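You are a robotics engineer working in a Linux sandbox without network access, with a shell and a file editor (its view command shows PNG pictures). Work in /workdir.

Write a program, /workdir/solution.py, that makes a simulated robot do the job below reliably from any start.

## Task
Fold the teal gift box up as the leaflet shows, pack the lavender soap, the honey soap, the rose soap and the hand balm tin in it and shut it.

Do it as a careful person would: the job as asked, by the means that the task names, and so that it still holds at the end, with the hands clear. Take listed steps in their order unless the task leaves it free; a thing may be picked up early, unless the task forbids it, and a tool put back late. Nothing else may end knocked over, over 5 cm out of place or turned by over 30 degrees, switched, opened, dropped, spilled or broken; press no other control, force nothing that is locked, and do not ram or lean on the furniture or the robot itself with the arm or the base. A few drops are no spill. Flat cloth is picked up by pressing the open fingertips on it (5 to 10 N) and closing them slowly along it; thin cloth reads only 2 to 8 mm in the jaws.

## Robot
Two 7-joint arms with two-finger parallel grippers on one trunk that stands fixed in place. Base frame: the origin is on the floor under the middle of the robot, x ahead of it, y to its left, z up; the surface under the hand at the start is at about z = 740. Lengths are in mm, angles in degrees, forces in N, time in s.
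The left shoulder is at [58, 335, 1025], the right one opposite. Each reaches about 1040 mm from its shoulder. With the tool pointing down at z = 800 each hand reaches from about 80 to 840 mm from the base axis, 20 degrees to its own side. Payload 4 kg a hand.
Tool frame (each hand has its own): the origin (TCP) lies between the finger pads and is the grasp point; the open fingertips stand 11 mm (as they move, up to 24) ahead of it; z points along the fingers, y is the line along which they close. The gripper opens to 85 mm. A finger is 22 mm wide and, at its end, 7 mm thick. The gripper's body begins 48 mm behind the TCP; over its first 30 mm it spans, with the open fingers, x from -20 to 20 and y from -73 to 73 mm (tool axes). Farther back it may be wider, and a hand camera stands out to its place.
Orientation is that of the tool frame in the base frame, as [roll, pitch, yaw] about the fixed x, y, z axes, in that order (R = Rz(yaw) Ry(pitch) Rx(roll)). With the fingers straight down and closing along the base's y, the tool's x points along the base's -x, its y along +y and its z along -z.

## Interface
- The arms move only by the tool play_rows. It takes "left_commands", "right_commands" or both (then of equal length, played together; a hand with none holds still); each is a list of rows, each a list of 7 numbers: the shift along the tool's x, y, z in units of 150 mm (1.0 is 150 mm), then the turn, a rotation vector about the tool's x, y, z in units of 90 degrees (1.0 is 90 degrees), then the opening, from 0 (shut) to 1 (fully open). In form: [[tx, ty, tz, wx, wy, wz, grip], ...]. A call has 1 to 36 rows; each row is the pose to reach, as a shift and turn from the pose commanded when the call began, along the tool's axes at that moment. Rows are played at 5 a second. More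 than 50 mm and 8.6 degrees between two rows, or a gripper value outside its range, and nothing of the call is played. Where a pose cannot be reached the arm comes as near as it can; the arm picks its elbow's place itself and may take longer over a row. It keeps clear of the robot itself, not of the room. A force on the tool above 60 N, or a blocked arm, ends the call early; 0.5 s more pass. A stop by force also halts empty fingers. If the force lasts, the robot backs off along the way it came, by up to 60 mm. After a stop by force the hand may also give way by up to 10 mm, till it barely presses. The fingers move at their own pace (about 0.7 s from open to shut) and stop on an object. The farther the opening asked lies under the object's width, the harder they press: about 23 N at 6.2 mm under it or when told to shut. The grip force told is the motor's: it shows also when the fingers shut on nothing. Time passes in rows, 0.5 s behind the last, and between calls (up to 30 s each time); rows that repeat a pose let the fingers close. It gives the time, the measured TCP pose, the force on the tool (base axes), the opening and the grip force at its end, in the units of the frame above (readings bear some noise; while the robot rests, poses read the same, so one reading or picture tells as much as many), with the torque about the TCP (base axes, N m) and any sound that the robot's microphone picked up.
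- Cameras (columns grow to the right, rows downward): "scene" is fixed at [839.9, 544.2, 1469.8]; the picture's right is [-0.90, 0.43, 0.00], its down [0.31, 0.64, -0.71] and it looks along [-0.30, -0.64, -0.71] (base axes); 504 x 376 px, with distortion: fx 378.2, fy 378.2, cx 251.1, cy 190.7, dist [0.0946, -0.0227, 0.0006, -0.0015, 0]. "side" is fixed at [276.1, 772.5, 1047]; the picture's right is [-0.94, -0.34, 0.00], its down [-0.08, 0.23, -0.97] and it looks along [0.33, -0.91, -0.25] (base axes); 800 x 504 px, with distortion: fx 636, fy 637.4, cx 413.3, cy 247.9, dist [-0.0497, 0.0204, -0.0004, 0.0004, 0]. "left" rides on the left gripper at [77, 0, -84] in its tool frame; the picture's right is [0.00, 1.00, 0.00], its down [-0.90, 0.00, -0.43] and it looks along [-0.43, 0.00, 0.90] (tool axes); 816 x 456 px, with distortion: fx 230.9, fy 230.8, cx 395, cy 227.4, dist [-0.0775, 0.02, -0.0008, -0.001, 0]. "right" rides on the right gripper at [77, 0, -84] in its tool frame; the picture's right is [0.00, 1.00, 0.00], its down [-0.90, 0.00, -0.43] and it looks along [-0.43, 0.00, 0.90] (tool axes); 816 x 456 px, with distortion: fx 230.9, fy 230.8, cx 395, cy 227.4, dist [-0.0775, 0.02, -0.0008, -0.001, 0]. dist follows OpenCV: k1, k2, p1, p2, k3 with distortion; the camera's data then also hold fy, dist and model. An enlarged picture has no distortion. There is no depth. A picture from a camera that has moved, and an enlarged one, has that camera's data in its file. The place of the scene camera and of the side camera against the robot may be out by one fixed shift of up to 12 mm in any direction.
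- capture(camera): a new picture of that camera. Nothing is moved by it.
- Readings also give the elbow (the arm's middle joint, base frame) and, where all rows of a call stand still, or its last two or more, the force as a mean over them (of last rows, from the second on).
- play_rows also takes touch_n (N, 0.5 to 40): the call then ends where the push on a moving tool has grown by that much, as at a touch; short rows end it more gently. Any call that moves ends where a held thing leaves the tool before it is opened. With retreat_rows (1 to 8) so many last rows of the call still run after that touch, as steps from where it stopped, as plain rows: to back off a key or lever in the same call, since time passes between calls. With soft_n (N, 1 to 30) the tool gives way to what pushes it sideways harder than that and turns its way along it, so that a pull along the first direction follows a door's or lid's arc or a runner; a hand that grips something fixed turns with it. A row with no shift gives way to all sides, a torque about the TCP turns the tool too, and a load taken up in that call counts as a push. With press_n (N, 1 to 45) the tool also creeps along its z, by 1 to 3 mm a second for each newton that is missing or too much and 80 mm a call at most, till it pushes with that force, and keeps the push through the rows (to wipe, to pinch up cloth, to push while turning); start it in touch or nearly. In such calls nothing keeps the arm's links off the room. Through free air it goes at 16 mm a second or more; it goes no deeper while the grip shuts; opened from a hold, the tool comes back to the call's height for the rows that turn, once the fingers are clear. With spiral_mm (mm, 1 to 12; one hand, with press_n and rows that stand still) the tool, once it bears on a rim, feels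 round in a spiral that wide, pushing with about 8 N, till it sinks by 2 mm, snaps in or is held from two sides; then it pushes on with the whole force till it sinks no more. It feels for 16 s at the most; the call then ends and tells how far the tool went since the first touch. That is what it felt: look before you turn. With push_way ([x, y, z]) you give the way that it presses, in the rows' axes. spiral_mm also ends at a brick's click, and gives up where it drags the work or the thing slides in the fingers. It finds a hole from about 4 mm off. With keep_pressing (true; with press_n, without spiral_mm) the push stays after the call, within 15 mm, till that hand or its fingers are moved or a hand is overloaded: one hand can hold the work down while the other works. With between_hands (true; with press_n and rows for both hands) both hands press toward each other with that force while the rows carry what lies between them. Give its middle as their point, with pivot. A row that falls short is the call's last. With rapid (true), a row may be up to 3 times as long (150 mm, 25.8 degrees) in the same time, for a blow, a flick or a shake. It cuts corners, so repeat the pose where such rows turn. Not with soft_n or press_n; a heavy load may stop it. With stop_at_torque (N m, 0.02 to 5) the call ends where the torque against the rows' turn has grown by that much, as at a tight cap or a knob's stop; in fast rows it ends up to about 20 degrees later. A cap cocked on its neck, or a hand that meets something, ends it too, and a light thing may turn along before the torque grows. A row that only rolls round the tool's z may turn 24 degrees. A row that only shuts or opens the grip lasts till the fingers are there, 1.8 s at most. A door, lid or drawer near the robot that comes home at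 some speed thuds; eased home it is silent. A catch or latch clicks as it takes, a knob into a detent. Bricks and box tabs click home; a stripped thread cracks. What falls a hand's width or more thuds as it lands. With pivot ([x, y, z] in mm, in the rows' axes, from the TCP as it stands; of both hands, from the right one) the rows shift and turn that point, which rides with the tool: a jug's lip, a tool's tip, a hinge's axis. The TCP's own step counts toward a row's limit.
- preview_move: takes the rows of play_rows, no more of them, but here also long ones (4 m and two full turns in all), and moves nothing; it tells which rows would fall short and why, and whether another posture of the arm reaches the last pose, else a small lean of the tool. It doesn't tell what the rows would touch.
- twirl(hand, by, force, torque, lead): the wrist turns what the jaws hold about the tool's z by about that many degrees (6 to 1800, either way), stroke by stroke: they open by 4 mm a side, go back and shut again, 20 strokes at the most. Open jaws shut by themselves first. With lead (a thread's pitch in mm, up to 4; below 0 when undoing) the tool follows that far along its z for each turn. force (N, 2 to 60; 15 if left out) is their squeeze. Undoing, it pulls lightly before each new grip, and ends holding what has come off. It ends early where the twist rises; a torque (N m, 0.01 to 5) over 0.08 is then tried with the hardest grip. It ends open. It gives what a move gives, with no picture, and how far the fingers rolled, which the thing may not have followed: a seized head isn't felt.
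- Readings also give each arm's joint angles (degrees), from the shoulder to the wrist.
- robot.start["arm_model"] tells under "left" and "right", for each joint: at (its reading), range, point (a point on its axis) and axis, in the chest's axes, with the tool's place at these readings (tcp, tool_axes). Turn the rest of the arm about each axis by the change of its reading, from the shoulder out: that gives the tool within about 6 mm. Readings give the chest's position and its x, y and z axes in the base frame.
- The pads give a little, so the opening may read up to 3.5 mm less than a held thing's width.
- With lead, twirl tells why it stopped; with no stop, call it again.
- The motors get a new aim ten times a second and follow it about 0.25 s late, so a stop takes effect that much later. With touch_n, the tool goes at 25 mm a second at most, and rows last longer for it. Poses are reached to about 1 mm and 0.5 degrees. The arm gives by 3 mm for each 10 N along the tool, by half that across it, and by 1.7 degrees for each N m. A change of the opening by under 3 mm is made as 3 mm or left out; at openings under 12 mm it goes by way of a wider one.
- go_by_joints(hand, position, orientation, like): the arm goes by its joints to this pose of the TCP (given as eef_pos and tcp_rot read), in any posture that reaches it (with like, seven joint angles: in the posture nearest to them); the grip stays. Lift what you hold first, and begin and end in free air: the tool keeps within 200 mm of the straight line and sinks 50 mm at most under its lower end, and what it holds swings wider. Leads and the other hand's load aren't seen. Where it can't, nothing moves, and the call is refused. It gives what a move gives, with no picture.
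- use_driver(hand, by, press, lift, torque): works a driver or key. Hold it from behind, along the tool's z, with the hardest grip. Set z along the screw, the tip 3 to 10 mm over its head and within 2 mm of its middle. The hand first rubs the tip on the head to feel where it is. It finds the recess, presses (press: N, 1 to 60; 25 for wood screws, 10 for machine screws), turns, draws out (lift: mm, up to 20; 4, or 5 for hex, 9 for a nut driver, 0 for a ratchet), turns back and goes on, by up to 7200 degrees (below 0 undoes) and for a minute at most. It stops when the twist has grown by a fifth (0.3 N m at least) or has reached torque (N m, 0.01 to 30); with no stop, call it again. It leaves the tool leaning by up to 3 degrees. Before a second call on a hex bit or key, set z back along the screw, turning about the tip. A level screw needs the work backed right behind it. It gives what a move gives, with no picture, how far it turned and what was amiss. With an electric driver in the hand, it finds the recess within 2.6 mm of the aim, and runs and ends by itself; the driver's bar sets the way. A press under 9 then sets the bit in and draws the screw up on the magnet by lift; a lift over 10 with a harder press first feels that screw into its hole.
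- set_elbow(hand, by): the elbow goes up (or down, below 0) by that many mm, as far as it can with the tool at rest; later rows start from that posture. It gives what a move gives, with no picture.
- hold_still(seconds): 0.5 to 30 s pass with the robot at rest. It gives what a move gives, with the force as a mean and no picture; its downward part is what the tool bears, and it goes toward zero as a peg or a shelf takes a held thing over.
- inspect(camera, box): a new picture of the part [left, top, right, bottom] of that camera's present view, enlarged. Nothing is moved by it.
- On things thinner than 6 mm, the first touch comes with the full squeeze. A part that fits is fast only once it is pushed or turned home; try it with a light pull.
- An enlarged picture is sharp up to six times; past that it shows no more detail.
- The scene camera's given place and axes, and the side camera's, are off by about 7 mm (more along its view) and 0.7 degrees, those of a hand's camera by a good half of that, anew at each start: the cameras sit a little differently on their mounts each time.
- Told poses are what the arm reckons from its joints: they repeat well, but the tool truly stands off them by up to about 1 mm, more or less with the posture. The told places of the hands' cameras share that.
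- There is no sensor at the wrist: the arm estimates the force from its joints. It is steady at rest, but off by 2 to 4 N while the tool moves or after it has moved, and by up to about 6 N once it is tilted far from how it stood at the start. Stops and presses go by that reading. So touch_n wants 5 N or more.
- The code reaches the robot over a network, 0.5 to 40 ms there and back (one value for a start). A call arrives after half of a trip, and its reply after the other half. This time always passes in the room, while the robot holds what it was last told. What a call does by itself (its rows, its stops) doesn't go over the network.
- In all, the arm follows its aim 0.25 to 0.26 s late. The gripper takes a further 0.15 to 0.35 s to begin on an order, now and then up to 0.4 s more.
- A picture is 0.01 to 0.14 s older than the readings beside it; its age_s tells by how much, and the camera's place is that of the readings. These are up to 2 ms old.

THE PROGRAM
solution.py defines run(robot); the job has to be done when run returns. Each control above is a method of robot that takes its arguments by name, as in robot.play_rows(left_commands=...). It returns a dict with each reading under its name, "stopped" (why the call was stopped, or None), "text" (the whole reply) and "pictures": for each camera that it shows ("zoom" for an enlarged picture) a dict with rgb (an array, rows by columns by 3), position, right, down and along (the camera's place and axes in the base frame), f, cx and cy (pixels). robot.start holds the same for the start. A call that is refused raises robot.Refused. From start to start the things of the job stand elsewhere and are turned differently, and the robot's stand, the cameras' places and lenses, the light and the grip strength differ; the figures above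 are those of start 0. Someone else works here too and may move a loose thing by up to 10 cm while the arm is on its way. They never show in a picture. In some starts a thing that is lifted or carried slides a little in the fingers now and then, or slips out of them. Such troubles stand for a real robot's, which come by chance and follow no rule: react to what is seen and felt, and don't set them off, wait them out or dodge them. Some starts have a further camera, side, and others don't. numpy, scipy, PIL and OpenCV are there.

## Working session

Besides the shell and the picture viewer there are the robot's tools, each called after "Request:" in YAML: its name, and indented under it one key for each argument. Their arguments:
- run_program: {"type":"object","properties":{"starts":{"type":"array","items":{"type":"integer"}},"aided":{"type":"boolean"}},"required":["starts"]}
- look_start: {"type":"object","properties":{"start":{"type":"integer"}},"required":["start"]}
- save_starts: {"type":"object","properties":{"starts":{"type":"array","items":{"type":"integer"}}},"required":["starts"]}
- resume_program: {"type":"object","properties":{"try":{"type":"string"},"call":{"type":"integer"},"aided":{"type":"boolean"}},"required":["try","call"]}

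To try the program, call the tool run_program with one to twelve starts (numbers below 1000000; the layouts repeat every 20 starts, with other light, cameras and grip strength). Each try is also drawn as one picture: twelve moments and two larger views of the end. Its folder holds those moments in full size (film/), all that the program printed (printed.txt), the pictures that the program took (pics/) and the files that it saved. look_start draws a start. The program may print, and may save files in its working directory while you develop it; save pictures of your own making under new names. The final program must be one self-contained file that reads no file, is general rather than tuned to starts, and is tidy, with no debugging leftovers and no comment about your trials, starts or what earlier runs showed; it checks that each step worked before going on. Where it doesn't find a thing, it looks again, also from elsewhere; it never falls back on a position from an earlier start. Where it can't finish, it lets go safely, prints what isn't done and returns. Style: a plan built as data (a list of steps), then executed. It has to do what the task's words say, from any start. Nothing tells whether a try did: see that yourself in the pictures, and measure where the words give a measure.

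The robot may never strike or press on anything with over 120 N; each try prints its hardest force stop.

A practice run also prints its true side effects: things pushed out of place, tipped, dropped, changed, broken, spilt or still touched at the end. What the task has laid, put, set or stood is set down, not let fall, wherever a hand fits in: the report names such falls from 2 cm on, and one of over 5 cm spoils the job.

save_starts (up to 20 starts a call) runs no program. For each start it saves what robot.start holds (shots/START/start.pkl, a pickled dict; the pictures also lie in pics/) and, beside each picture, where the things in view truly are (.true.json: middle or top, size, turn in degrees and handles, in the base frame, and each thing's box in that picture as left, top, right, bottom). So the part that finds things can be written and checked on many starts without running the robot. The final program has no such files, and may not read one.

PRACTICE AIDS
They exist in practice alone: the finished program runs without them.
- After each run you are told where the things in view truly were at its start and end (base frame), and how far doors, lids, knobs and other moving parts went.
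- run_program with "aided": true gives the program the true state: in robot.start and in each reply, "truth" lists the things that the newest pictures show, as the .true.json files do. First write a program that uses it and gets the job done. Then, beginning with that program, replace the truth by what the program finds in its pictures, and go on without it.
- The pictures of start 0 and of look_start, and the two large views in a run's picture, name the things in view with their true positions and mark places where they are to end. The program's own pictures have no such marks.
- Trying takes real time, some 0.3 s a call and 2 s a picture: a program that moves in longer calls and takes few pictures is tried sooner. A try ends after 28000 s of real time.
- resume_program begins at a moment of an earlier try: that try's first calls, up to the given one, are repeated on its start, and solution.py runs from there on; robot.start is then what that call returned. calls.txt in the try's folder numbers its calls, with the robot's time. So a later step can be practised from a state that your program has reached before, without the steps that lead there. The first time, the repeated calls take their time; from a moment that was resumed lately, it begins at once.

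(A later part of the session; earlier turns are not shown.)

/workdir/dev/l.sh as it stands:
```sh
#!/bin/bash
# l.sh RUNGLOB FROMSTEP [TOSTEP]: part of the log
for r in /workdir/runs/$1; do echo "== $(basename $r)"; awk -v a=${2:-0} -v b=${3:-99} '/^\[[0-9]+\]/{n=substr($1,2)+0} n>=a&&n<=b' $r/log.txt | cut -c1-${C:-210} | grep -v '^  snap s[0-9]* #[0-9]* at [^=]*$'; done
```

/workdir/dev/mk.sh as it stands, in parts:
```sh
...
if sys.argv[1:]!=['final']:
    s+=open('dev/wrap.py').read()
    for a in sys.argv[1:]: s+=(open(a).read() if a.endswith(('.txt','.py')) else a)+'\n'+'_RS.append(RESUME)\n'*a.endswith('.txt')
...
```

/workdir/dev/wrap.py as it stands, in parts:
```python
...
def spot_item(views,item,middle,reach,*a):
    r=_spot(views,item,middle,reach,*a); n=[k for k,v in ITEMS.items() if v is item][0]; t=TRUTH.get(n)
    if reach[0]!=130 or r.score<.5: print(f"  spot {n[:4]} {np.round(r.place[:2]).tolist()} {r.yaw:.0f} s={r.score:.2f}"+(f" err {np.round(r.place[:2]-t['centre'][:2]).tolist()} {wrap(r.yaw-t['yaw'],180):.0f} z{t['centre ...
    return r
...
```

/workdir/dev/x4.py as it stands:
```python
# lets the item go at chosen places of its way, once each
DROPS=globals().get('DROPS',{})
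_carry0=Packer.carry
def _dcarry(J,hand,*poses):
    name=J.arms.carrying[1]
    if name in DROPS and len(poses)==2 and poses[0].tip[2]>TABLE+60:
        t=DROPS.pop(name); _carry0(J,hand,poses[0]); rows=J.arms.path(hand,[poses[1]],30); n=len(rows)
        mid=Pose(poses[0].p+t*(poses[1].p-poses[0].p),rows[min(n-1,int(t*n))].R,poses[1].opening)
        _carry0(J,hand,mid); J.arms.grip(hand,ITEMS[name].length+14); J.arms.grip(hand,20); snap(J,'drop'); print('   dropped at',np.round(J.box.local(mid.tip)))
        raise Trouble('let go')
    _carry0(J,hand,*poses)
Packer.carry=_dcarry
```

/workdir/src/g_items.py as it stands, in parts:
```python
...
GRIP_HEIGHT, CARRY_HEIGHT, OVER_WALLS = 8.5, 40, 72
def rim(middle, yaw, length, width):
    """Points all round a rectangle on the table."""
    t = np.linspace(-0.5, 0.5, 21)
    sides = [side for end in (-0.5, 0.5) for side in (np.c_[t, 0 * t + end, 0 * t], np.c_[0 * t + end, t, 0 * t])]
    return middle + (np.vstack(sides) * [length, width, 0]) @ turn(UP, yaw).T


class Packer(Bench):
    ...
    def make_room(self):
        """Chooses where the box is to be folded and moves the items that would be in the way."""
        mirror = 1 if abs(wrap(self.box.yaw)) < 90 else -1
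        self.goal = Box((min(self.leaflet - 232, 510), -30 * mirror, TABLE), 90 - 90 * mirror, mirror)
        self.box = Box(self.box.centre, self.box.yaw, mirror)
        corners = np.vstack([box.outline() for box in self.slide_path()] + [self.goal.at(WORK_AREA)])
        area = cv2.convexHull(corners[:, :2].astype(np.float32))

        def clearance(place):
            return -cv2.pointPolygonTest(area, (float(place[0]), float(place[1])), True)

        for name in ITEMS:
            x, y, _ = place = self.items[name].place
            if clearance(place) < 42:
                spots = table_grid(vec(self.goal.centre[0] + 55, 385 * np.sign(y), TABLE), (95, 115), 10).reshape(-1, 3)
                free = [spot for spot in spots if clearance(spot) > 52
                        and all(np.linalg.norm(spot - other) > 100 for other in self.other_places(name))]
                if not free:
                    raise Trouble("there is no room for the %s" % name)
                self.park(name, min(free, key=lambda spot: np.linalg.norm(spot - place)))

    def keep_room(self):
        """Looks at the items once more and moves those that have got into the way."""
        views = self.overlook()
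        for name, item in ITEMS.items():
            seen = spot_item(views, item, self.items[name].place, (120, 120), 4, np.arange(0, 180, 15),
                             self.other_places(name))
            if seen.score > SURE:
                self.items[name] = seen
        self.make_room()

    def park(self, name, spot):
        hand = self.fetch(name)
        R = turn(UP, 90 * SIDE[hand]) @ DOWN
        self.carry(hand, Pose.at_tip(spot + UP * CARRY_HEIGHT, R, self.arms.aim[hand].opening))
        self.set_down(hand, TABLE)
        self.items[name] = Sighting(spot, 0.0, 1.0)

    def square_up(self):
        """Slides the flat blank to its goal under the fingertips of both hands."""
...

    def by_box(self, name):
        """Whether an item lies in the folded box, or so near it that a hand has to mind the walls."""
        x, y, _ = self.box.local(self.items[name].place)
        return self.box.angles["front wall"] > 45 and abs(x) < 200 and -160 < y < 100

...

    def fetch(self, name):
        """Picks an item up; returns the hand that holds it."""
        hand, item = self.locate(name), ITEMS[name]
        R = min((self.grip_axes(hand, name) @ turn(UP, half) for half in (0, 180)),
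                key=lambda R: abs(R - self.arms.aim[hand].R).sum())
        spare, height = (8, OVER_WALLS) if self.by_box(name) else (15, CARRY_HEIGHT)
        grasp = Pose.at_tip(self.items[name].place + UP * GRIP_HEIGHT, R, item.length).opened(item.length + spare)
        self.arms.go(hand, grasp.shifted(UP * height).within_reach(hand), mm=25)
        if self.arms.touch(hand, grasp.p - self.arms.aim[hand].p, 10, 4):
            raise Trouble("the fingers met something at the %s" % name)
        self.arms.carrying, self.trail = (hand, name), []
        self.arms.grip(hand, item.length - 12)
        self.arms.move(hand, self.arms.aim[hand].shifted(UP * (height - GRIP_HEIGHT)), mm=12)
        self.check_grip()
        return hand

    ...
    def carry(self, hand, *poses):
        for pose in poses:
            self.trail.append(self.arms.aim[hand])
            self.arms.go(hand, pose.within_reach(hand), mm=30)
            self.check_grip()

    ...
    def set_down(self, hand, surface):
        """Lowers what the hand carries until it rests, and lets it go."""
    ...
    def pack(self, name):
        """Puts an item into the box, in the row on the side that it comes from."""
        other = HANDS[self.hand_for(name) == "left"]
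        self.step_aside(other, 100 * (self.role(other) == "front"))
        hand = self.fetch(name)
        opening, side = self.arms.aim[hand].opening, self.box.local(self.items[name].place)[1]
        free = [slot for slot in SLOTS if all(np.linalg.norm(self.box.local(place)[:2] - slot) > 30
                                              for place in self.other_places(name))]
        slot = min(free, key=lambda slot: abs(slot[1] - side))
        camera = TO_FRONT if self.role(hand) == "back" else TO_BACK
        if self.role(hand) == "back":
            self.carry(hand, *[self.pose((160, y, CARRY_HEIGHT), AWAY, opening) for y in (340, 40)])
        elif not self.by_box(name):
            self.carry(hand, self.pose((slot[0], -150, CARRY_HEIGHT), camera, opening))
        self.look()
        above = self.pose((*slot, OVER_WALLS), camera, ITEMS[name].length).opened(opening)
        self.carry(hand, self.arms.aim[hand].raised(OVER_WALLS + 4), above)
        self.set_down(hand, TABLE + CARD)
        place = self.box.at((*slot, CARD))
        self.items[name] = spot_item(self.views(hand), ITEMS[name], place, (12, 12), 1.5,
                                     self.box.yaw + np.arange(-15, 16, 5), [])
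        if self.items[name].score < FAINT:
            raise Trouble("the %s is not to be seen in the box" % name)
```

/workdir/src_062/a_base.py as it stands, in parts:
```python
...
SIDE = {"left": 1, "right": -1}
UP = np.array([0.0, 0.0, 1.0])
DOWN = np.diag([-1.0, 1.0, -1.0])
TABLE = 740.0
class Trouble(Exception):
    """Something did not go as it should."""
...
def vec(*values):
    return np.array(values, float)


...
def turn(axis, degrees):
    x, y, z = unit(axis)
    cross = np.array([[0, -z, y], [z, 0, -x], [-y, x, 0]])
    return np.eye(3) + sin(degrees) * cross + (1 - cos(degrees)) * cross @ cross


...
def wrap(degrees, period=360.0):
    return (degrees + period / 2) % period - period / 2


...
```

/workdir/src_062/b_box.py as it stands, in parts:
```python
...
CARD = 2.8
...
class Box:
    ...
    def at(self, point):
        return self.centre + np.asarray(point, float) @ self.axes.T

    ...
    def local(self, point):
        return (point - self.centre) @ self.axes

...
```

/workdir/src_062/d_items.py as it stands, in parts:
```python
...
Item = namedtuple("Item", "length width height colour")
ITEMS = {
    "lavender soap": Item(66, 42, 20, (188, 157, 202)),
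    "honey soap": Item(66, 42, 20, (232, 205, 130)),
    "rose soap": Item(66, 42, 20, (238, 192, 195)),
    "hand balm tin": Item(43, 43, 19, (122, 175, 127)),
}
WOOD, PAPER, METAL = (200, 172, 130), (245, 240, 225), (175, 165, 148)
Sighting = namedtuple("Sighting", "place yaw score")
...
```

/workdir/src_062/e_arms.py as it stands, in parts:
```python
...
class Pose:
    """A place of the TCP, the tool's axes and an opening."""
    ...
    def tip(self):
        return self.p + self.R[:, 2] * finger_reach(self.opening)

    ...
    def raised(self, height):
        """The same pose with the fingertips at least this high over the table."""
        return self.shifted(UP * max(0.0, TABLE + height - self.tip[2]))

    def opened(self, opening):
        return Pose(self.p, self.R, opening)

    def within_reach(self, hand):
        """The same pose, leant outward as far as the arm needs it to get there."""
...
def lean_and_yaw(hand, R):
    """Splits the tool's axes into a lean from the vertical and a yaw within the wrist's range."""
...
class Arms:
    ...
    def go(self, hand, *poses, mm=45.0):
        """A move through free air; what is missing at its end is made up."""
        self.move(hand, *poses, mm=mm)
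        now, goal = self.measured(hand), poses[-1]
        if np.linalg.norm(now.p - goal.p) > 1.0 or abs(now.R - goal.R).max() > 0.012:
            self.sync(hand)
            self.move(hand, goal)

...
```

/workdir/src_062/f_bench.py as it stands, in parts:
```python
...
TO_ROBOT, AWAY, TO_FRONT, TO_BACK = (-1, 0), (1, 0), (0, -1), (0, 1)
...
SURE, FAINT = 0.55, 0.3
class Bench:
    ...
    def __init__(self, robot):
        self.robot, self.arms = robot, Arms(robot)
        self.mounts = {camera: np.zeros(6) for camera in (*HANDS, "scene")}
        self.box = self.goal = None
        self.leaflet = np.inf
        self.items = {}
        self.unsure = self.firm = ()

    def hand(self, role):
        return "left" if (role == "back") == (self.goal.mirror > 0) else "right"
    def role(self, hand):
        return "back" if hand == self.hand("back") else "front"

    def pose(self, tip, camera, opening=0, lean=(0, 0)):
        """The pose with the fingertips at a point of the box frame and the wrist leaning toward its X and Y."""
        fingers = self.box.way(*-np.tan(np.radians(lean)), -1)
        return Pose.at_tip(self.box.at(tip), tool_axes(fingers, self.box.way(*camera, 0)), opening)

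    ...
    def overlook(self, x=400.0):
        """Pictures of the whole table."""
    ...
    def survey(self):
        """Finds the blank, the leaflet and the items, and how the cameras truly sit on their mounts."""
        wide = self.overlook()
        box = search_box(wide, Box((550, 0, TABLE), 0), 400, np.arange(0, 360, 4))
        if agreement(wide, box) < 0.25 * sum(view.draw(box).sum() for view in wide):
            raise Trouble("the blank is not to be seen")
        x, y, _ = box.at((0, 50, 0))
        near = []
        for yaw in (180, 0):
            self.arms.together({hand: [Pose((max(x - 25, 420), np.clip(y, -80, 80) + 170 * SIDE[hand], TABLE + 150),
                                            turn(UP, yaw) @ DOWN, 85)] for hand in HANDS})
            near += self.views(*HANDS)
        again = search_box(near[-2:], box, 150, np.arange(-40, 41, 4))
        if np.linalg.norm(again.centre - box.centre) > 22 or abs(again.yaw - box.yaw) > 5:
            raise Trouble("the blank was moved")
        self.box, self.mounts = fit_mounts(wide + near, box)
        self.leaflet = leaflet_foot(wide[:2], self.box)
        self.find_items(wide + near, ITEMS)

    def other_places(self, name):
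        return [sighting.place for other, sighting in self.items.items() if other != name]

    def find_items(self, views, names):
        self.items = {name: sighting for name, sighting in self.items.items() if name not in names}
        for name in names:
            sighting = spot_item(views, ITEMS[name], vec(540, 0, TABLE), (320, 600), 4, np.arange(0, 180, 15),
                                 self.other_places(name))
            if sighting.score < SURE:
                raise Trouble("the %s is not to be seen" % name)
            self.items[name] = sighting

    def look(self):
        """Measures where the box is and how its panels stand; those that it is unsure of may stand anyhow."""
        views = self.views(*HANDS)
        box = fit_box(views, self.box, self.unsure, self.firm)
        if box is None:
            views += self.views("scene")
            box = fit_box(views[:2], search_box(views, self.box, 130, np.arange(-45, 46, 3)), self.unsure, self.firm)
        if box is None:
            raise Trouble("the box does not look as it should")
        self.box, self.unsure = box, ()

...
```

Request:
resume_program:
  try: "062_start14"
  call: 270
  aided: true

```text
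start 14: the program crashed; ended at 761 s after 160 calls; force stops 0; side effects: gb balm was dropped, not set down; rose soap was let fall 5 cm into its place; hand balm tin was let fall 6 cm into its place; picture: runs/063_start14/film.png
truly, at the start (base frame, mm): teal gift box middle [543.0, -25.0, 741.0], turned -152.0 degrees; lavender soap middle [460.0, 347.0, 750.0], turned 74.0 degrees; teal gift box inside top [543.0, -27.0, 743.0], turned -152.0 degrees; honey soap middle [599.0, 211.0, 750.0], turned 55.0 degrees; rose soap middle [466.0, -416.0, 750.0], turned 85.0 degrees; hand balm tin middle [671.0, -437.0, 749.0], turned 138.0 degrees; teal gift box inner wall middle [475.0, 103.0, 741.0], turned to -0.0 degrees (shut 90.0, open 0.0); teal gift box wall top middle [487.0, 79.0, 741.0], turned to -0.0 degrees (shut 90.0, open 0.0); teal gift box front wall middle [500.0, 55.0, 741.0], turned to -0.0 degrees (shut 90.0, open 0.0); teal gift box right lid wing middle [525.0, -237.0, 741.0], turned to 0.0 degrees (shut 90.0, open 0.0); teal gift box right front ear middle [388.0, -2.0, 741.0], turned to -0.0 degrees (shut 90.0, open 0.0); teal gift box right back ear middle [474.0, -164.0, 741.0], turned to 0.0 degrees (shut 90.0, open 0.0); teal gift box left front ear middle [610.0, 115.0, 741.0], turned to -0.0 degrees (shut 90.0, open 0.0); teal gift box right side middle [431.0, -84.0, 741.0], turned to 0.0 degrees (shut 90.0, open 0.0); teal gift box lid middle [625.0, -181.0, 741.0], turned to -0.0 degrees (shut 90.0, open 0.0); teal gift box lid flap middle [663.0, -253.0, 741.0], turned to 0.0 degrees (shut 90.0, open 0.0)
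truly, at the end (base frame, mm): teal gift box middle [520.0, 28.0, 741.0], turned -179.0 degrees; lavender soap middle [477.0, 57.0, 764.0], turned 2.0 degrees; teal gift box inside top [520.0, 26.0, 743.0], turned -179.0 degrees; honey soap middle [564.0, 54.0, 753.0], turned -179.0 degrees; rose soap middle [478.0, -1.0, 753.0], turned -178.0 degrees; hand balm tin middle [574.0, -4.0, 753.0], turned 66.0 degrees; teal gift box lid flap middle [525.0, -162.0, 878.0], turned to 50.4 degrees (shut 90.0, open 0.0); teal gift box right lid wing middle [427.0, -111.0, 831.0], turned to 90.6 degrees (shut 90.0, open 0.0); teal gift box lid middle [524.0, -118.0, 816.0], turned to 0.6 degrees (shut 90.0, open 0.0); teal gift box wall top middle [519.0, 92.0, 790.0], turned to 89.6 degrees (shut 90.0, open 0.0); teal gift box right front ear middle [446.0, 90.0, 766.0], turned to 89.6 degrees (shut 90.0, open 0.0); teal gift box left lid wing middle [621.0, -106.0, 831.0], turned to 90.0 degrees (shut 90.0, open 0.0); teal gift box front wall middle [519.0, 95.0, 766.0], turned to 89.4 degrees (shut 90.0, open 0.0); teal gift box inner wall middle [519.0, 88.0, 766.0], turned to 89.5 degrees (shut 90.0, open 0.0); teal gift box right back ear middle [447.0, -39.0, 766.0], turned to 85.4 degrees (shut 90.0, open 0.0); teal gift box right side middle [419.0, 26.0, 766.0], turned to 89.1 degrees (shut 90.0, open 0.0)
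truly, parts that move: teal gift box inner wall turns from 90 (shut) to 0 (open) degrees: -0 at the start, -0.7 to 109.4 on the way, 89.5 at the end; teal gift box wall top turns from 90 (shut) to 0 (open) degrees: -0 at the start, -0 to 97.1 on the way, 89.6 at the end; teal gift box front wall turns from 90 (shut) to 0 (open) degrees: -0 at the start, -0 to 92.5 on the way, 89.4 at the end; teal gift box right lid wing turns from 90 (shut) to 0 (open) degrees: 0 at the start, 0 to 155.1 on the way, 90.6 at the end; teal gift box right front ear turns from 90 (shut) to 0 (open) degrees: -0 at the start, -43 to 138.9 on the way, 89.6 at the end; teal gift box right back ear turns from 90 (shut) to 0 (open) degrees: 0 at the start, -43 to 144.9 on the way, 85.4 at the end; teal gift box left front ear turns from 90 (shut) to 0 (open) degrees: -0 at the start, -25 to 139.4 on the way, 89.6 at the end; teal gift box right side turns from 90 (shut) to 0 (open) degrees: 0 at the start, 0 to 150.4 on the way, 89.1 at the end
he hand balm tin: the hand balm tin is not to be seen.
   ^ step 26 call #425
TROUBLE crash  step.what, lambda: folder.hold(step.hold), lambda: step.action(folder, *step.arguments)):
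                                                                          ~~~~~~~~~~~^^^^^^^^^^^^^^^^^^^^^^^^^
  File "solution.py", line 942, in pack
    other = HANDS[self.hand_for(name) == "left"]
                  ~~~~~~~~~~~~~^^^^^^
  File "solution.py", line 843, in hand_for
    return self.hand("front") if self.by_box(name) else "left" if self.items[name].place[1] > 0 else "right"
                                 ~~~~~~~~~~~^^^^^^
  File "solution.py", line 839, in by_box
    x, y, _ = self.box.local(self.items[name].place)
                             ~~~~~~~~~~^^^^^^
KeyError: 'hand balm tin'

Traceback (most recent call last):
  File "solution.py", line 1487, in run
    return _run(robot)
  File "solution.py", line 1356, in run
    if not carry_out(folder, step):
           ~~~~~~~~~^^^^^^^^^^^^^^
  File "solution.py", line 1468, in carry_out
    r=_carry(J,st)
  File "solution.py", line 1347, in carry_out
    if attempt(folder, step.what, lambda: folder.hold(step.hold), lambda: step.action(folder, *step.arguments)):
       ~~~~~~~^^^^^^^^^^^^^^^^^^^^^^^^^^^^^^^^^^^^^^^^^^^^^^^^^^^^^^^^^^^^^^^^^^^^^^^^^^^^^^^^^^^^^^^^^^^^^^^^^
  File "solution.py", line 1473, in attempt
    try: ok=_attempt(J,what,*a)
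            ~~~~~~~~^^^^^^^^^^^
  File "solution.py", line 1338, in attempt
    action()
    ~~~~~~^^
  File "solution.py", line 1347, in <lambda>
    if attempt(folder, step.what, lambda: folder.hold(step.hold), lambda: step.action(folder, *step.arguments)):
                                                                          ~~~~~~~~~~~^^^^^^^^^^^^^^^^^^^^^^^^^
  File "solution.py", line 942, in pack
    other = HANDS[self.hand_for(name) == "left"]
                  ~~~~~~~~~~~~~^^^^^^
  File "solution.py", line 843, in hand_for
    return self.hand("front") if self.by_box(name) else "left" if self.items[name].place[1] > 0 else "right"
                                 ~~~~~~~~~~~^^^^^^
  File "solution.py", line 839, in by_box
    x, y, _ = self.box.local(self.items[name].place)
                             ~~~~~~~~~~^^^^^^
KeyError: 'hand balm tin'
```

```bash
cd /workdir && C=170 dev/l.sh '063_start14' 23 26 | grep -v "snap\|\^ step" | head -70; cat dev/m.py | head -20; ls runs/063_start14/z*
```

```text
== 063_start14
[23] pack the lavender soap #270 t=542 wall=690
  spot lave [460.0, 346.0] 74 s=0.85 err [0.0, -0.0] 0 z750 tilt0
  look(186/190) #284 at [520.0 28.0] 181.5 err [0.4 0.2] 0.5 fw=90/89 wt=90/90 iw=90/90 bw=42/43 lid=2/1 fla=47/50 ns=90/89 fs=90/89 nfe=90/90 ffe=90/90 nbe=78/85 fbe=81/
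   dropped at [-44. -56.  71.]
Could not pack the lavender soap: let go.
  spot lave [479.0, 61.0] 6 s=0.50 err [1.0, -7.0] -1 z764 tilt90
  look(198/205) #304 at [521.0 28.0] 181.5 err [0.9 0.1] 0.5 fbe=83/85 fwg=83/90
  spot lave [478.0, 63.0] 181 s=0.47 err [1.0, 6.0] -1 z764 tilt90
[24] pack the honey soap #311 t=598 wall=751
  spot hone [602.0, 290.0] 90 s=0.75 err [0.0, -1.0] -1 z750 tilt0
  look(226/233) #322 at [521.0 28.0] 181.5 err [0.8 -0.2] 0.5 fwg=80/90
   dropped at [ 44. -30.  69.]
Could not pack the honey soap: let go.
  spot hone [564.0, 59.0] 0 s=0.70 err [-0.0, -0.0] 0 z753 tilt0
  look(181/184) #341 at [520.0 28.0] 181.4 err [0.4 -0.0] 0.4 nbe=84/85 fbe=82/85 fwg=77/90
  spot hone [564.0, 52.0] 181 s=0.63 err [-0.0, -2.0] 0 z753 tilt0
[25] pack the rose soap #348 t=645 wall=800
  spot rose [468.0, -416.0] 84 s=0.74 err [2.0, 0.0] -1 z750 tilt0
  look(151/168) #364 at [521.0 27.0] 181.7 err [1.4 -0.7] 0.7 bw=39/43 fwg=82/90
   dropped at [-24.  29.  70.]
Could not pack the rose soap: let go.
  spot rose [499.0, -4.0] 170 s=0.68 err [-0.0, -0.0] -1 z753 tilt0
  look(236/237) #384 at [520.0 28.0] 181.4 err [0.4 -0.1] 0.4 bw=42/43 fwg=86/90
  spot rose [477.0, -3.0] 181 s=0.62 err [-1.0, -2.0] -1 z753 tilt0
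[26] pack the hand balm tin #391 t=709 wall=861
  spot hand [672.0, -436.0] 0 s=0.94 err [1.0, 0.0] 42 z749 tilt0
  look(150/167) #406 at [521.0 27.0] 181.7 err [1.4 -0.6] 0.7
   dropped at [88. 33. 73.]
Could not pack the hand balm tin: let go.
  spot hand [673.0, 15.0] 0 s=0.17 err [99.0, 19.0] -66 z753 tilt180
  spot hand [675.0, 11.0] 0 s=0.15 err [101.0, 15.0] -66 z753 tilt180
  spot hand [752.0, 168.0] 0 s=0.44 err [178.0, 172.0] -66 z753 tilt180
Could not pack the hand balm tin: the hand balm tin is not to be seen.
TROUBLE crash  step.what, lambda: folder.hold(step.hold), lambda: step.action(folder, *step.arguments)):
                                                                          ~~~~~~~~~~~^^^^^^^^^^^^^^^^^^^^^^^^^
  File "solution.py", line 942, in pack
    other = HANDS[self.hand_for(name) == "left"]
                  ~~~~~~~~~~~~~^^^^^^
  File "solution.py", line 843, in hand_for
    return self.hand("front") if self.by_box(name) else "left" if self.items[name].place[1] > 0 else "right"
                                 ~~~~~~~~~~~^^^^^^
  File "solution.py", line 839, in by_box
    x, y, _ = self.box.local(self.items[name].place)
                             ~~~~~~~~~~^^^^^^
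KeyError: 'hand balm tin'

import sys,glob,os,cv2,numpy as np
# usage: m.py cols pattern... (latest run) ; env RUN overrides
run=os.environ.get('RUN')
run=sorted(glob.glob('/workdir/runs/'+(run or '')+'*'))[-1]
cols=int(sys.argv[1]); fs=[]
for p in sys.argv[2:]: fs+=sorted(glob.glob(f'{run}/{p}.png'))
w=int(os.environ.get('W',min(800,1800//cols))); h=w*5//8
ims=[]
for f in fs:
    im=cv2.imread(f); s=min(w/im.shape[1],h/im.shape[0]); im=cv2.resize(im,None,fx=s,fy=s,interpolation=cv2.INTER_AREA)
    im=(255*(im/255.)**float(os.environ.get('G',0.8))).astype('u1')
    o=np.zeros((h,w,3),'u1'); o[:im.shape[0],:im.shape[1]]=im[:h,:w]
    cv2.putText(o,os.path.basename(f)[:-4],(4,18),0,.6,(0,0,255),2); ims.append(o)
while len(ims)%cols: ims.append(ims[0]*0)
cv2.imwrite('/workdir/v.png',np.vstack([np.hstack(ims[i:i+cols]) for i in range(0,len(ims),cols)]))
print(run,len(fs))
runs/063_start14/z290_drop.png
runs/063_start14/z291_fail.png
runs/063_start14/z327_drop.png
runs/063_start14/z328_fail.png
runs/063_start14/z369_drop.png
runs/063_start14/z370_fail.png
runs/063_start14/z411_drop.png
runs/063_start14/z412_fail.png
runs/063_start14/z426_fail.png
```

```bash
cd /workdir && sed -n '326,392p' runs/063_start14/calls.txt | awk '{printf "%s:%s:%s ", $1,$2,substr($4,1,4)}'; echo; ls runs/063_start14/pics | tail -22 | tr '\n' ' '; RUN=063 python dev/m.py 2 'z290*' 'z327*' 'z369*' 'z411*'
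```

```text
326:618.7:play 327:618.8:insp 328:618.8:insp 329:620.0:play 330:621.3:play 331:622.5:play 332:623.2:play 333:624.7:play 334:626.2:play 335:626.2:capt 336:627.6:play 337:631.7:play 338:632.9:play 339:634.6:play 340:634.6:capt 341:634.7:capt 342:635.6:play 343:636.3:play 344:637.4:play 345:642.0:play 346:643.6:play 347:645.1:play 348:645.2:capt 349:649.2:play 350:649.9:play 351:656.0:play 352:656.8:play 353:656.8:capt 354:658.0:play 355:658.8:play 356:661.3:play 357:662.5:play 358:663.6:play 359:665.9:play 360:666.7:play 361:669.4:play 362:670.1:play 363:670.1:capt 364:670.2:capt 365:671.4:play 366:674.3:play 367:675.4:play 368:677.0:play 369:677.0:insp 370:677.1:insp 371:678.3:play 372:679.0:play 373:680.1:play 374:681.6:play 375:685.6:play 376:689.3:play 377:690.2:play 378:690.2:capt 379:691.5:play 380:695.6:play 381:696.7:play 382:698.5:play 383:698.5:capt 384:698.6:capt 385:699.4:play 386:700.4:play 387:701.5:play 388:706.0:play 389:707.5:play 390:709.0:play 391:709.0:capt 392:713.0:play 
438_left.json 438_left.png 444_right.json 444_right.png 453_left.json 453_left.png 454_right.json 454_right.png 459_zoom.json 459_zoom.png 460_zoom.json 460_zoom.png 470_left.json 470_left.png 472_left.json 472_left.png 473_right.json 473_right.png 474_scene.json 474_scene.png 475_zoom.json 475_zoom.png /workdir/runs/063_start14 4
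```

View /workdir/v.png

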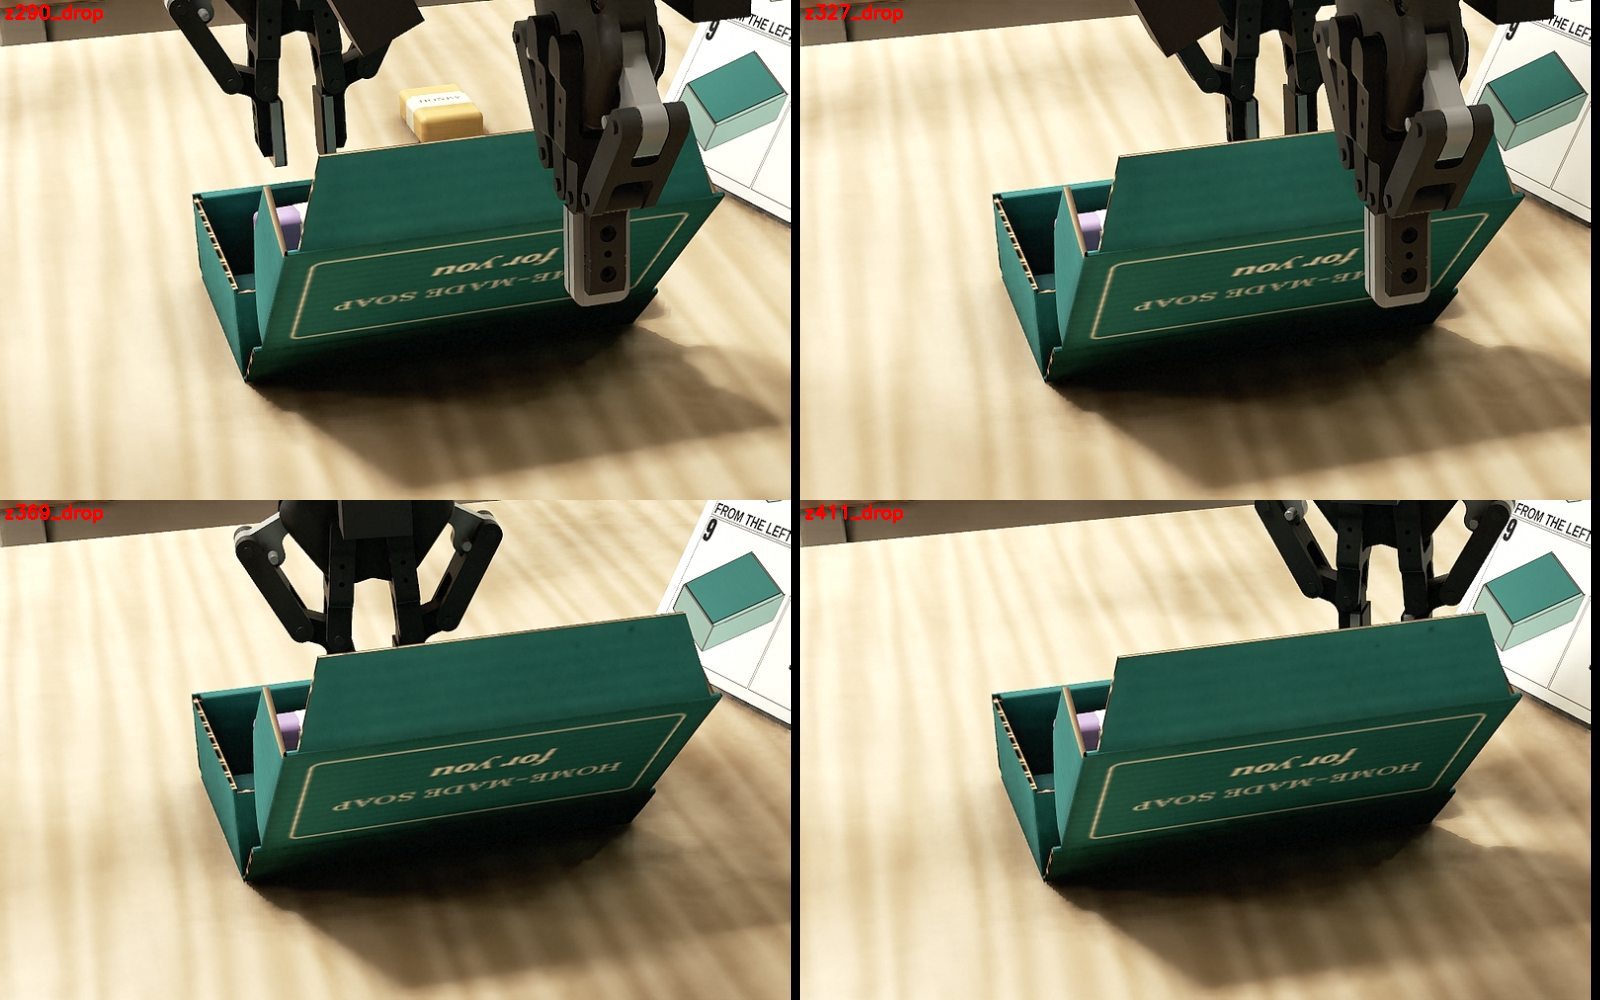

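```bash
cd /workdir && RUN=063 W=816 python dev/m.py 2 'pics/470_right' 'pics/470_left' 'pics/472_left' 'pics/473_right' 'pics/438_left' ; ls runs/063_start14/pics | grep -c png
```

```text
/workdir/runs/063_start14 4
39
```

View /workdir/v.png

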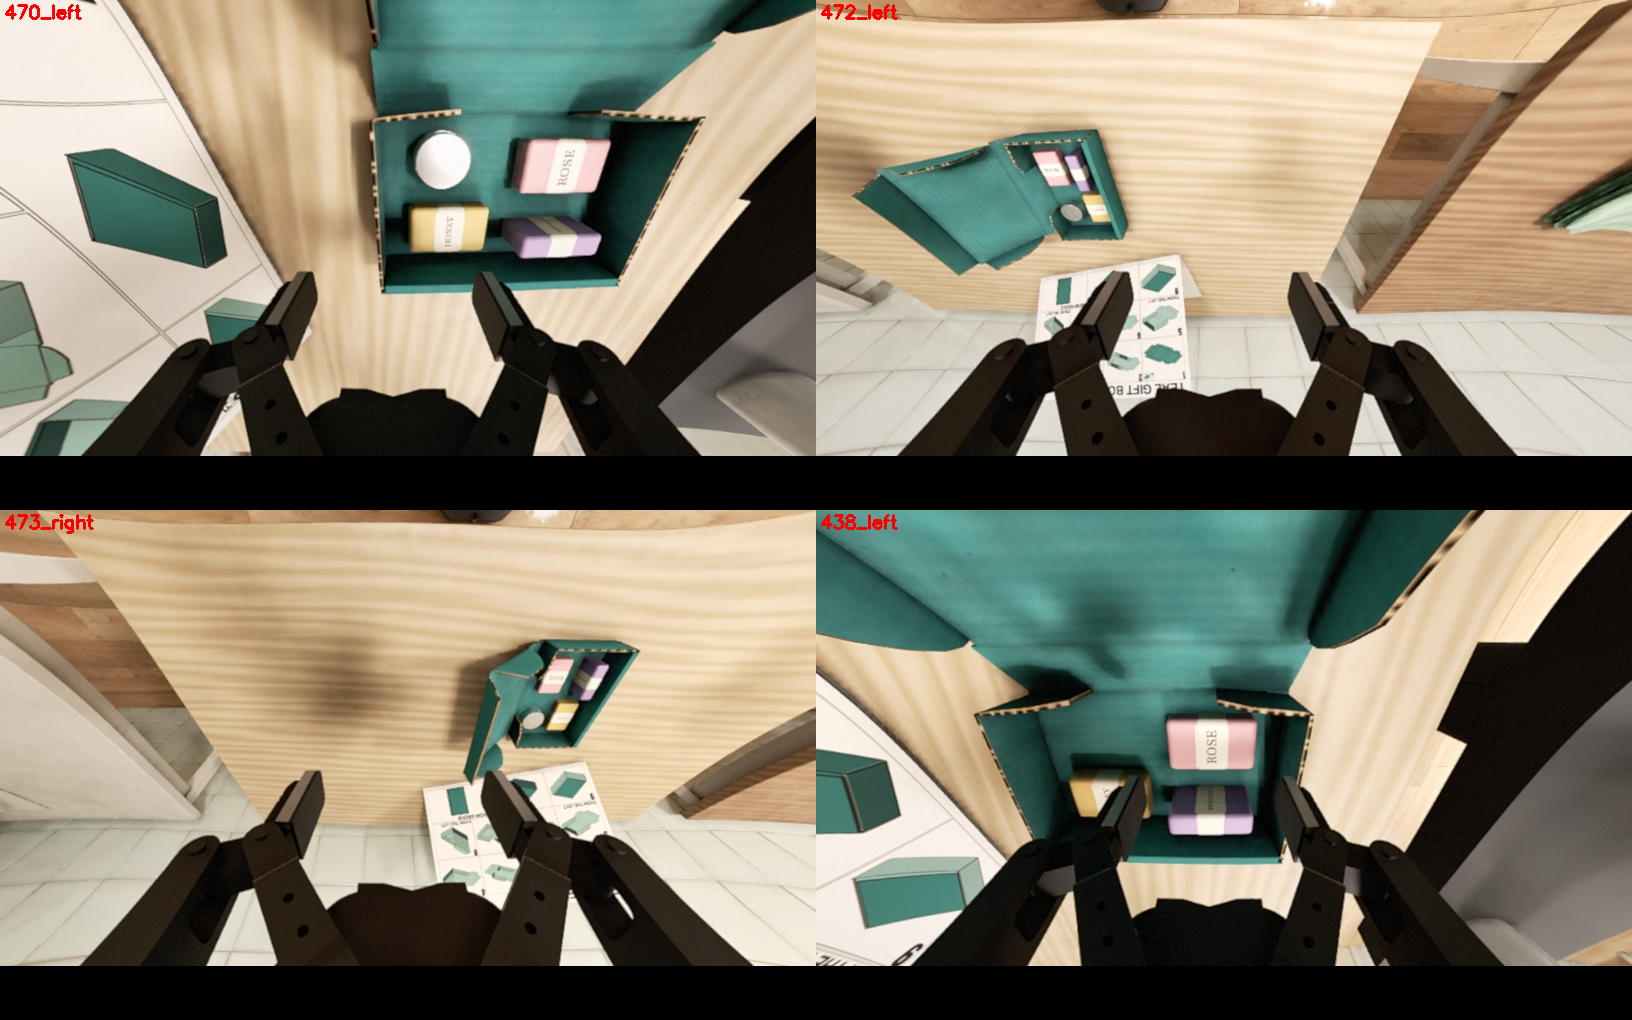

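```bash
cd /workdir && python - <<'P'
s=open('src/d_items.py').read()
s=s.replace('''WOOD, PAPER, METAL =''','''UPTURNED = {"hand balm tin": Item(51, 51, 19, (200, 200, 205))}
WOOD, PAPER, METAL =''')
open('src/d_items.py','w').write(s)

s=open('src/f_bench.py').read()
s=s.replace("        self.items = {}\n        self.unsure","        self.items, self.dropped = {}, {}\n        self.unsure")
s=s.replace('''        self.find_items(wide + near, ITEMS)
''','''        self.items = {}
        for name in ITEMS:
            self.find(name, wide + near)
''')
a=s.index("    def find_items"); b=s.index("    def look(")
s=s[:a]+'''    def spot(self, name, views, middle, reach, step, turns=np.arange(0, 180, 15)):
        """The likeliest sighting of an item near a place; one that has fallen may lie upside down."""
        looks = [ITEMS[name]] + [UPTURNED[name] for fallen in self.dropped if fallen == name and name in UPTURNED]
        return max((spot_item(views, look, middle, reach, step, turns, self.other_places(name)) for look in looks),
                   key=lambda sighting: sighting.score)

    def find(self, name, views):
        """Searches the whole table for an item."""
        sighting = self.spot(name, views, vec(540, 0, TABLE), (320, 600), 4)
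        if sighting.score < SURE:
            raise Trouble("the %s is not to be seen" % name)
        self.items[name] = sighting

'''+s[b:]
s=s.replace("looks = [ITEMS[name]] + [UPTURNED[name] for fallen in self.dropped if fallen == name and name in UPTURNED]","looks = {ITEMS[name], UPTURNED.get(name, ITEMS[name])} if name in self.dropped else {ITEMS[name]}")
open('src/f_bench.py','w').write(s)

s=open('src/g_items.py').read()
s=s.replace('''        for name, item in ITEMS.items():
            seen = spot_item(views, item, self.items[name].place, (120, 120), 4, np.arange(0, 180, 15),
                             self.other_places(name))
''','''        for name in ITEMS:
            seen = self.spot(name, views, self.items[name].place, (120, 120), 4)
''')
a=s.index("    def by_box"); b=s.index("    def fetch")
s=s[:a]+'''    def by_box(self, name, margin=90):
        """Whether an item lies in the folded box, or so near it that a hand has to mind the walls."""
        x, y, _ = self.box.local(self.items[name].place)
        return self.box.angles["front wall"] > 45 and abs(x) < 101 + margin and abs(y) < 66 + margin

    def hand_for(self, name):
        if name in self.dropped and self.by_box(name):
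            return self.dropped[name]
        return "left" if self.items[name].place[1] > 0 else "right"

    def grip_axes(self, hand, name):
        """The tool's axes for taking an item: by its ends, with the fingers clear of its neighbours."""
        (place, yaw, _), item, now = self.items[name], ITEMS[name], self.arms.aim[hand]
        obstacles = np.vstack([rim(seen.place, seen.yaw, *ITEMS[other][:2]) for other, seen in self.items.items()
                               if other != name] + [rim(self.box.centre, self.box.yaw, 198, 122)] * int(self.by_box(name)))
        there = name in self.dropped and np.linalg.norm((now.p - place)[:2]) < 120
        usual = SIDE[hand] * lean_and_yaw(hand, now.R)[1] if there else 90

        def cost(R):
            across, along, _ = abs((obstacles - place) @ R).T
            room = np.hypot(np.maximum(across - 11, 0), np.maximum(abs(along - item.length / 2 - 12) - 8, 0)).min()
            camera = place + 77 * R[:, 0]
            twist = SIDE[hand] * lean_and_yaw(hand, R)[1]
            return (abs(twist - usual) + 1000 * (not 30 < twist < 275) + 15 * max(0, 15 - room)
                    + 3 * max(0, camera[0] - self.leaflet + 60) * (abs(camera[1]) < abs(place[1]) + 20)
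                    + 2 * max(0, place[0] - 77 * R[0, 0] - 760))

        yaws = np.arange(0, 360, 15) if item.length == item.width else (yaw - 90, yaw + 90)
        return min((turn(UP, yaw) @ DOWN for yaw in yaws), key=cost)

    def locate(self, name):
        """Brings a hand over the item, with its camera above it, and measures where it lies."""
        for _ in range(5):
            place, hand = self.items[name].place, self.hand_for(name)
            R = self.grip_axes(hand, name)
            hover = Pose(place - (15 if self.by_box(name) else 50) * R[:, 0] + UP * 110, R, 85).within_reach(hand)
            height = 100 if max(self.box.angles.values()) < 20 else 200
            far = np.linalg.norm((hover.p - self.arms.aim[hand].p)[:2]) > 120
            way = [pose.raised(height).within_reach(hand) for pose in (self.arms.aim[hand], hover) if far]
            self.arms.go(hand, *way, hover)
            views = self.views(hand)
            rough = self.spot(name, views, place, (130, 130), 2.5, np.arange(0, 180, 10))
            fine = self.spot(name, views, rough.place, (6, 6), 1, rough.yaw + np.arange(-8, 9, 2))
            near = np.linalg.norm(fine.place - place) < 25
            if fine.score > (FAINT if near else SURE):
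                self.items[name] = fine
                if near:
                    return hand
            else:
                self.find(name, self.overlook())
        raise Trouble("the %s is not to be found" % name)

'''+s[b:]
s=s.replace('''            self.set_down(hand, TABLE)
        self.arms.carrying, last''','''            self.set_down(hand, TABLE)
        else:
            self.dropped[name] = hand
        self.arms.carrying, last''')
a=s.index("        camera = TO_FRONT if self.role(hand)")
s=s[:a]+'''        camera, height = TO_FRONT if self.role(hand) == "back" else TO_BACK, self.arms.aim[hand].tip[2] - TABLE
        if self.role(hand) == "back":
            lane = [self.pose((160, y, height), AWAY, opening) for y in (340, 40)]
        else:
            lane = [self.pose((slot[0], -150, height), camera, opening)]
        if not self.by_box(name, 0):
            self.carry(hand, *(lane[-1:] if self.by_box(name) else lane))
        self.look()
        above = self.pose((*slot, OVER_WALLS), camera, ITEMS[name].length).opened(opening)
        self.carry(hand, self.arms.aim[hand].raised(OVER_WALLS + 4), above)
        self.set_down(hand, TABLE + CARD)
        self.items[name] = self.spot(name, self.views(hand), self.box.at((*slot, 0)), (12, 12), 1.5,
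                                     self.box.yaw + np.arange(-15, 16, 5))
        if self.items[name].score < FAINT:
            raise Trouble("the %s is not to be seen in the box" % name)
'''
open('src/g_items.py','w').write(s)
s=open('dev/wrap.py').read()
s=s.replace("n=[k for k,v in ITEMS.items() if v is item][0]","n=[k for k,v in [*ITEMS.items(),*UPTURNED.items()] if v is item][0]")
open('dev/wrap.py','w').write(s)
P
grep -n "find_items\|spot_item" src/*.py; dev/mk.sh 'DROPS={"lavender soap":.45,"honey soap":.7,"rose soap":.9,"hand balm tin":.62};FILM_AT=((0,0,30),330)' runs/062_start16/state24_288.txt runs/062_start11/state25_349.txt runs/062_start14/state23_270.txt dev/x4.py && echo built
```

```text
src/d_items.py:48:def spot_item(views, item, middle, reach, step, turns, taken):
src/f_bench.py:99:        return max((spot_item(views, look, middle, reach, step, turns, self.other_places(name)) for look in looks),
built
```

Request:
resume_program:
  try: "062_start14"
  call: 270
  aided: true

```text
start 14: the program ran to its end; ended at 774 s after 180 calls; force stops 0; side effects: none; picture: runs/064_start14/film.png
truly, at the start (base frame, mm): teal gift box middle [543.0, -25.0, 741.0], turned -152.0 degrees; lavender soap middle [460.0, 347.0, 750.0], turned 74.0 degrees; teal gift box inside top [543.0, -27.0, 743.0], turned -152.0 degrees; honey soap middle [599.0, 211.0, 750.0], turned 55.0 degrees; rose soap middle [466.0, -416.0, 750.0], turned 85.0 degrees; hand balm tin middle [671.0, -437.0, 749.0], turned 138.0 degrees; teal gift box inner wall middle [475.0, 103.0, 741.0], turned to -0.0 degrees (shut 90.0, open 0.0); teal gift box wall top middle [487.0, 79.0, 741.0], turned to -0.0 degrees (shut 90.0, open 0.0); teal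 gift box front wall middle [500.0, 55.0, 741.0], turned to -0.0 degrees (shut 90.0, open 0.0); teal gift box right lid wing middle [525.0, -237.0, 741.0], turned to 0.0 degrees (shut 90.0, open 0.0); teal gift box right front ear middle [388.0, -2.0, 741.0], turned to -0.0 degrees (shut 90.0, open 0.0); teal gift box right back ear middle [474.0, -164.0, 741.0], turned to 0.0 degrees (shut 90.0, open 0.0); teal gift box left front ear middle [610.0, 115.0, 741.0], turned to -0.0 degrees (shut 90.0, open 0.0); teal gift box right side middle [431.0, -84.0, 741.0], turned to 0.0 degrees (shut 90.0, open 0.0); teal gift box lid middle [625.0, -181.0, 741.0], turned to -0.0 degrees (shut 90.0, open 0.0); teal gift box lid flap middle [663.0, -253.0, 741.0], turned to 0.0 degrees (shut 90.0, open 0.0)
truly, at the end (base frame, mm): teal gift box middle [520.0, 28.0, 741.0], turned -179.0 degrees; lavender soap middle [477.0, 51.0, 753.0], turned 2.0 degrees; teal gift box inside top [520.0, 26.0, 743.0], turned -179.0 degrees; honey soap middle [583.0, 91.0, 801.0], turned -180.0 degrees; rose soap middle [466.0, -416.0, 750.0], turned 85.0 degrees; hand balm tin middle [671.0, -437.0, 749.0], turned 138.0 degrees; teal gift box lid flap middle [525.0, -161.0, 879.0], turned to 50.4 degrees (shut 90.0, open 0.0); teal gift box right lid wing middle [427.0, -110.0, 832.0], turned to 90.6 degrees (shut 90.0, open 0.0); teal gift box lid middle [524.0, -118.0, 817.0], turned to 0.6 degrees (shut 90.0, open 0.0); teal gift box wall top middle [519.0, 92.0, 790.0], turned to 89.7 degrees (shut 90.0, open 0.0); teal gift box right front ear middle [446.0, 90.0, 766.0], turned to 89.6 degrees (shut 90.0, open 0.0); teal gift box left lid wing middle [621.0, -106.0, 832.0], turned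 to 90.0 degrees (shut 90.0, open 0.0); teal gift box front wall middle [519.0, 95.0, 766.0], turned to 89.4 degrees (shut 90.0, open 0.0); teal gift box inner wall middle [519.0, 88.0, 766.0], turned to 89.5 degrees (shut 90.0, open 0.0); teal gift box right back ear middle [447.0, -39.0, 766.0], turned to 85.4 degrees (shut 90.0, open 0.0); teal gift box right side middle [419.0, 26.0, 766.0], turned to 89.1 degrees (shut 90.0, open 0.0)
truly, parts that move: teal gift box inner wall turns from 90 (shut) to 0 (open) degrees: -0 at the start, -0 to 89.5 on the way, 89.5 at the end; teal gift box wall top turns from 90 (shut) to 0 (open) degrees: -0 at the start, -0 to 89.7 on the way, 89.7 at the end; teal gift box front wall turns from 90 (shut) to 0 (open) degrees: -0 at the start, -0 to 89.4 on the way, 89.4 at the end; teal gift box right lid wing turns from 90 (shut) to 0 (open) degrees: 0 at the start, 0 to 90.6 on the way, 90.6 at the end; teal gift box right front ear turns from 90 (shut) to 0 (open) degrees: -0 at the start, -0 to 89.6 on the way, 89.6 at the end; teal gift box right back ear turns from 90 (shut) to 0 (open) degrees: 0 at the start, 0 to 85.5 on the way, 85.4 at the end; teal gift box left front ear turns from 90 (shut) to 0 (open) degrees: -0 at the start, -0 to 89.6 on the way, 89.6 at the end; teal gift box right side turns from 90 (shut) to 0 (open) degrees: 0 at the start, 0 to 89.1 on the way, 89.1 at the end
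Could not pack the lavender soap: let go.
   ^ step 23 call #291
Could not pack the honey soap: let go.
   ^ step 24 call #329
Could not pack the honey soap: the honey soap is not to be found.
   ^ step 24 call #368
Could not pack the honey soap: the honey soap is not to be found.
   ^ step 24 call #408
Could not pack the honey soap: the honey soap is not to be found.
   ^ step 24 call #444
Not done: pack the honey soap; pack the rose soap; pack the hand balm tin; shut the lid.
```

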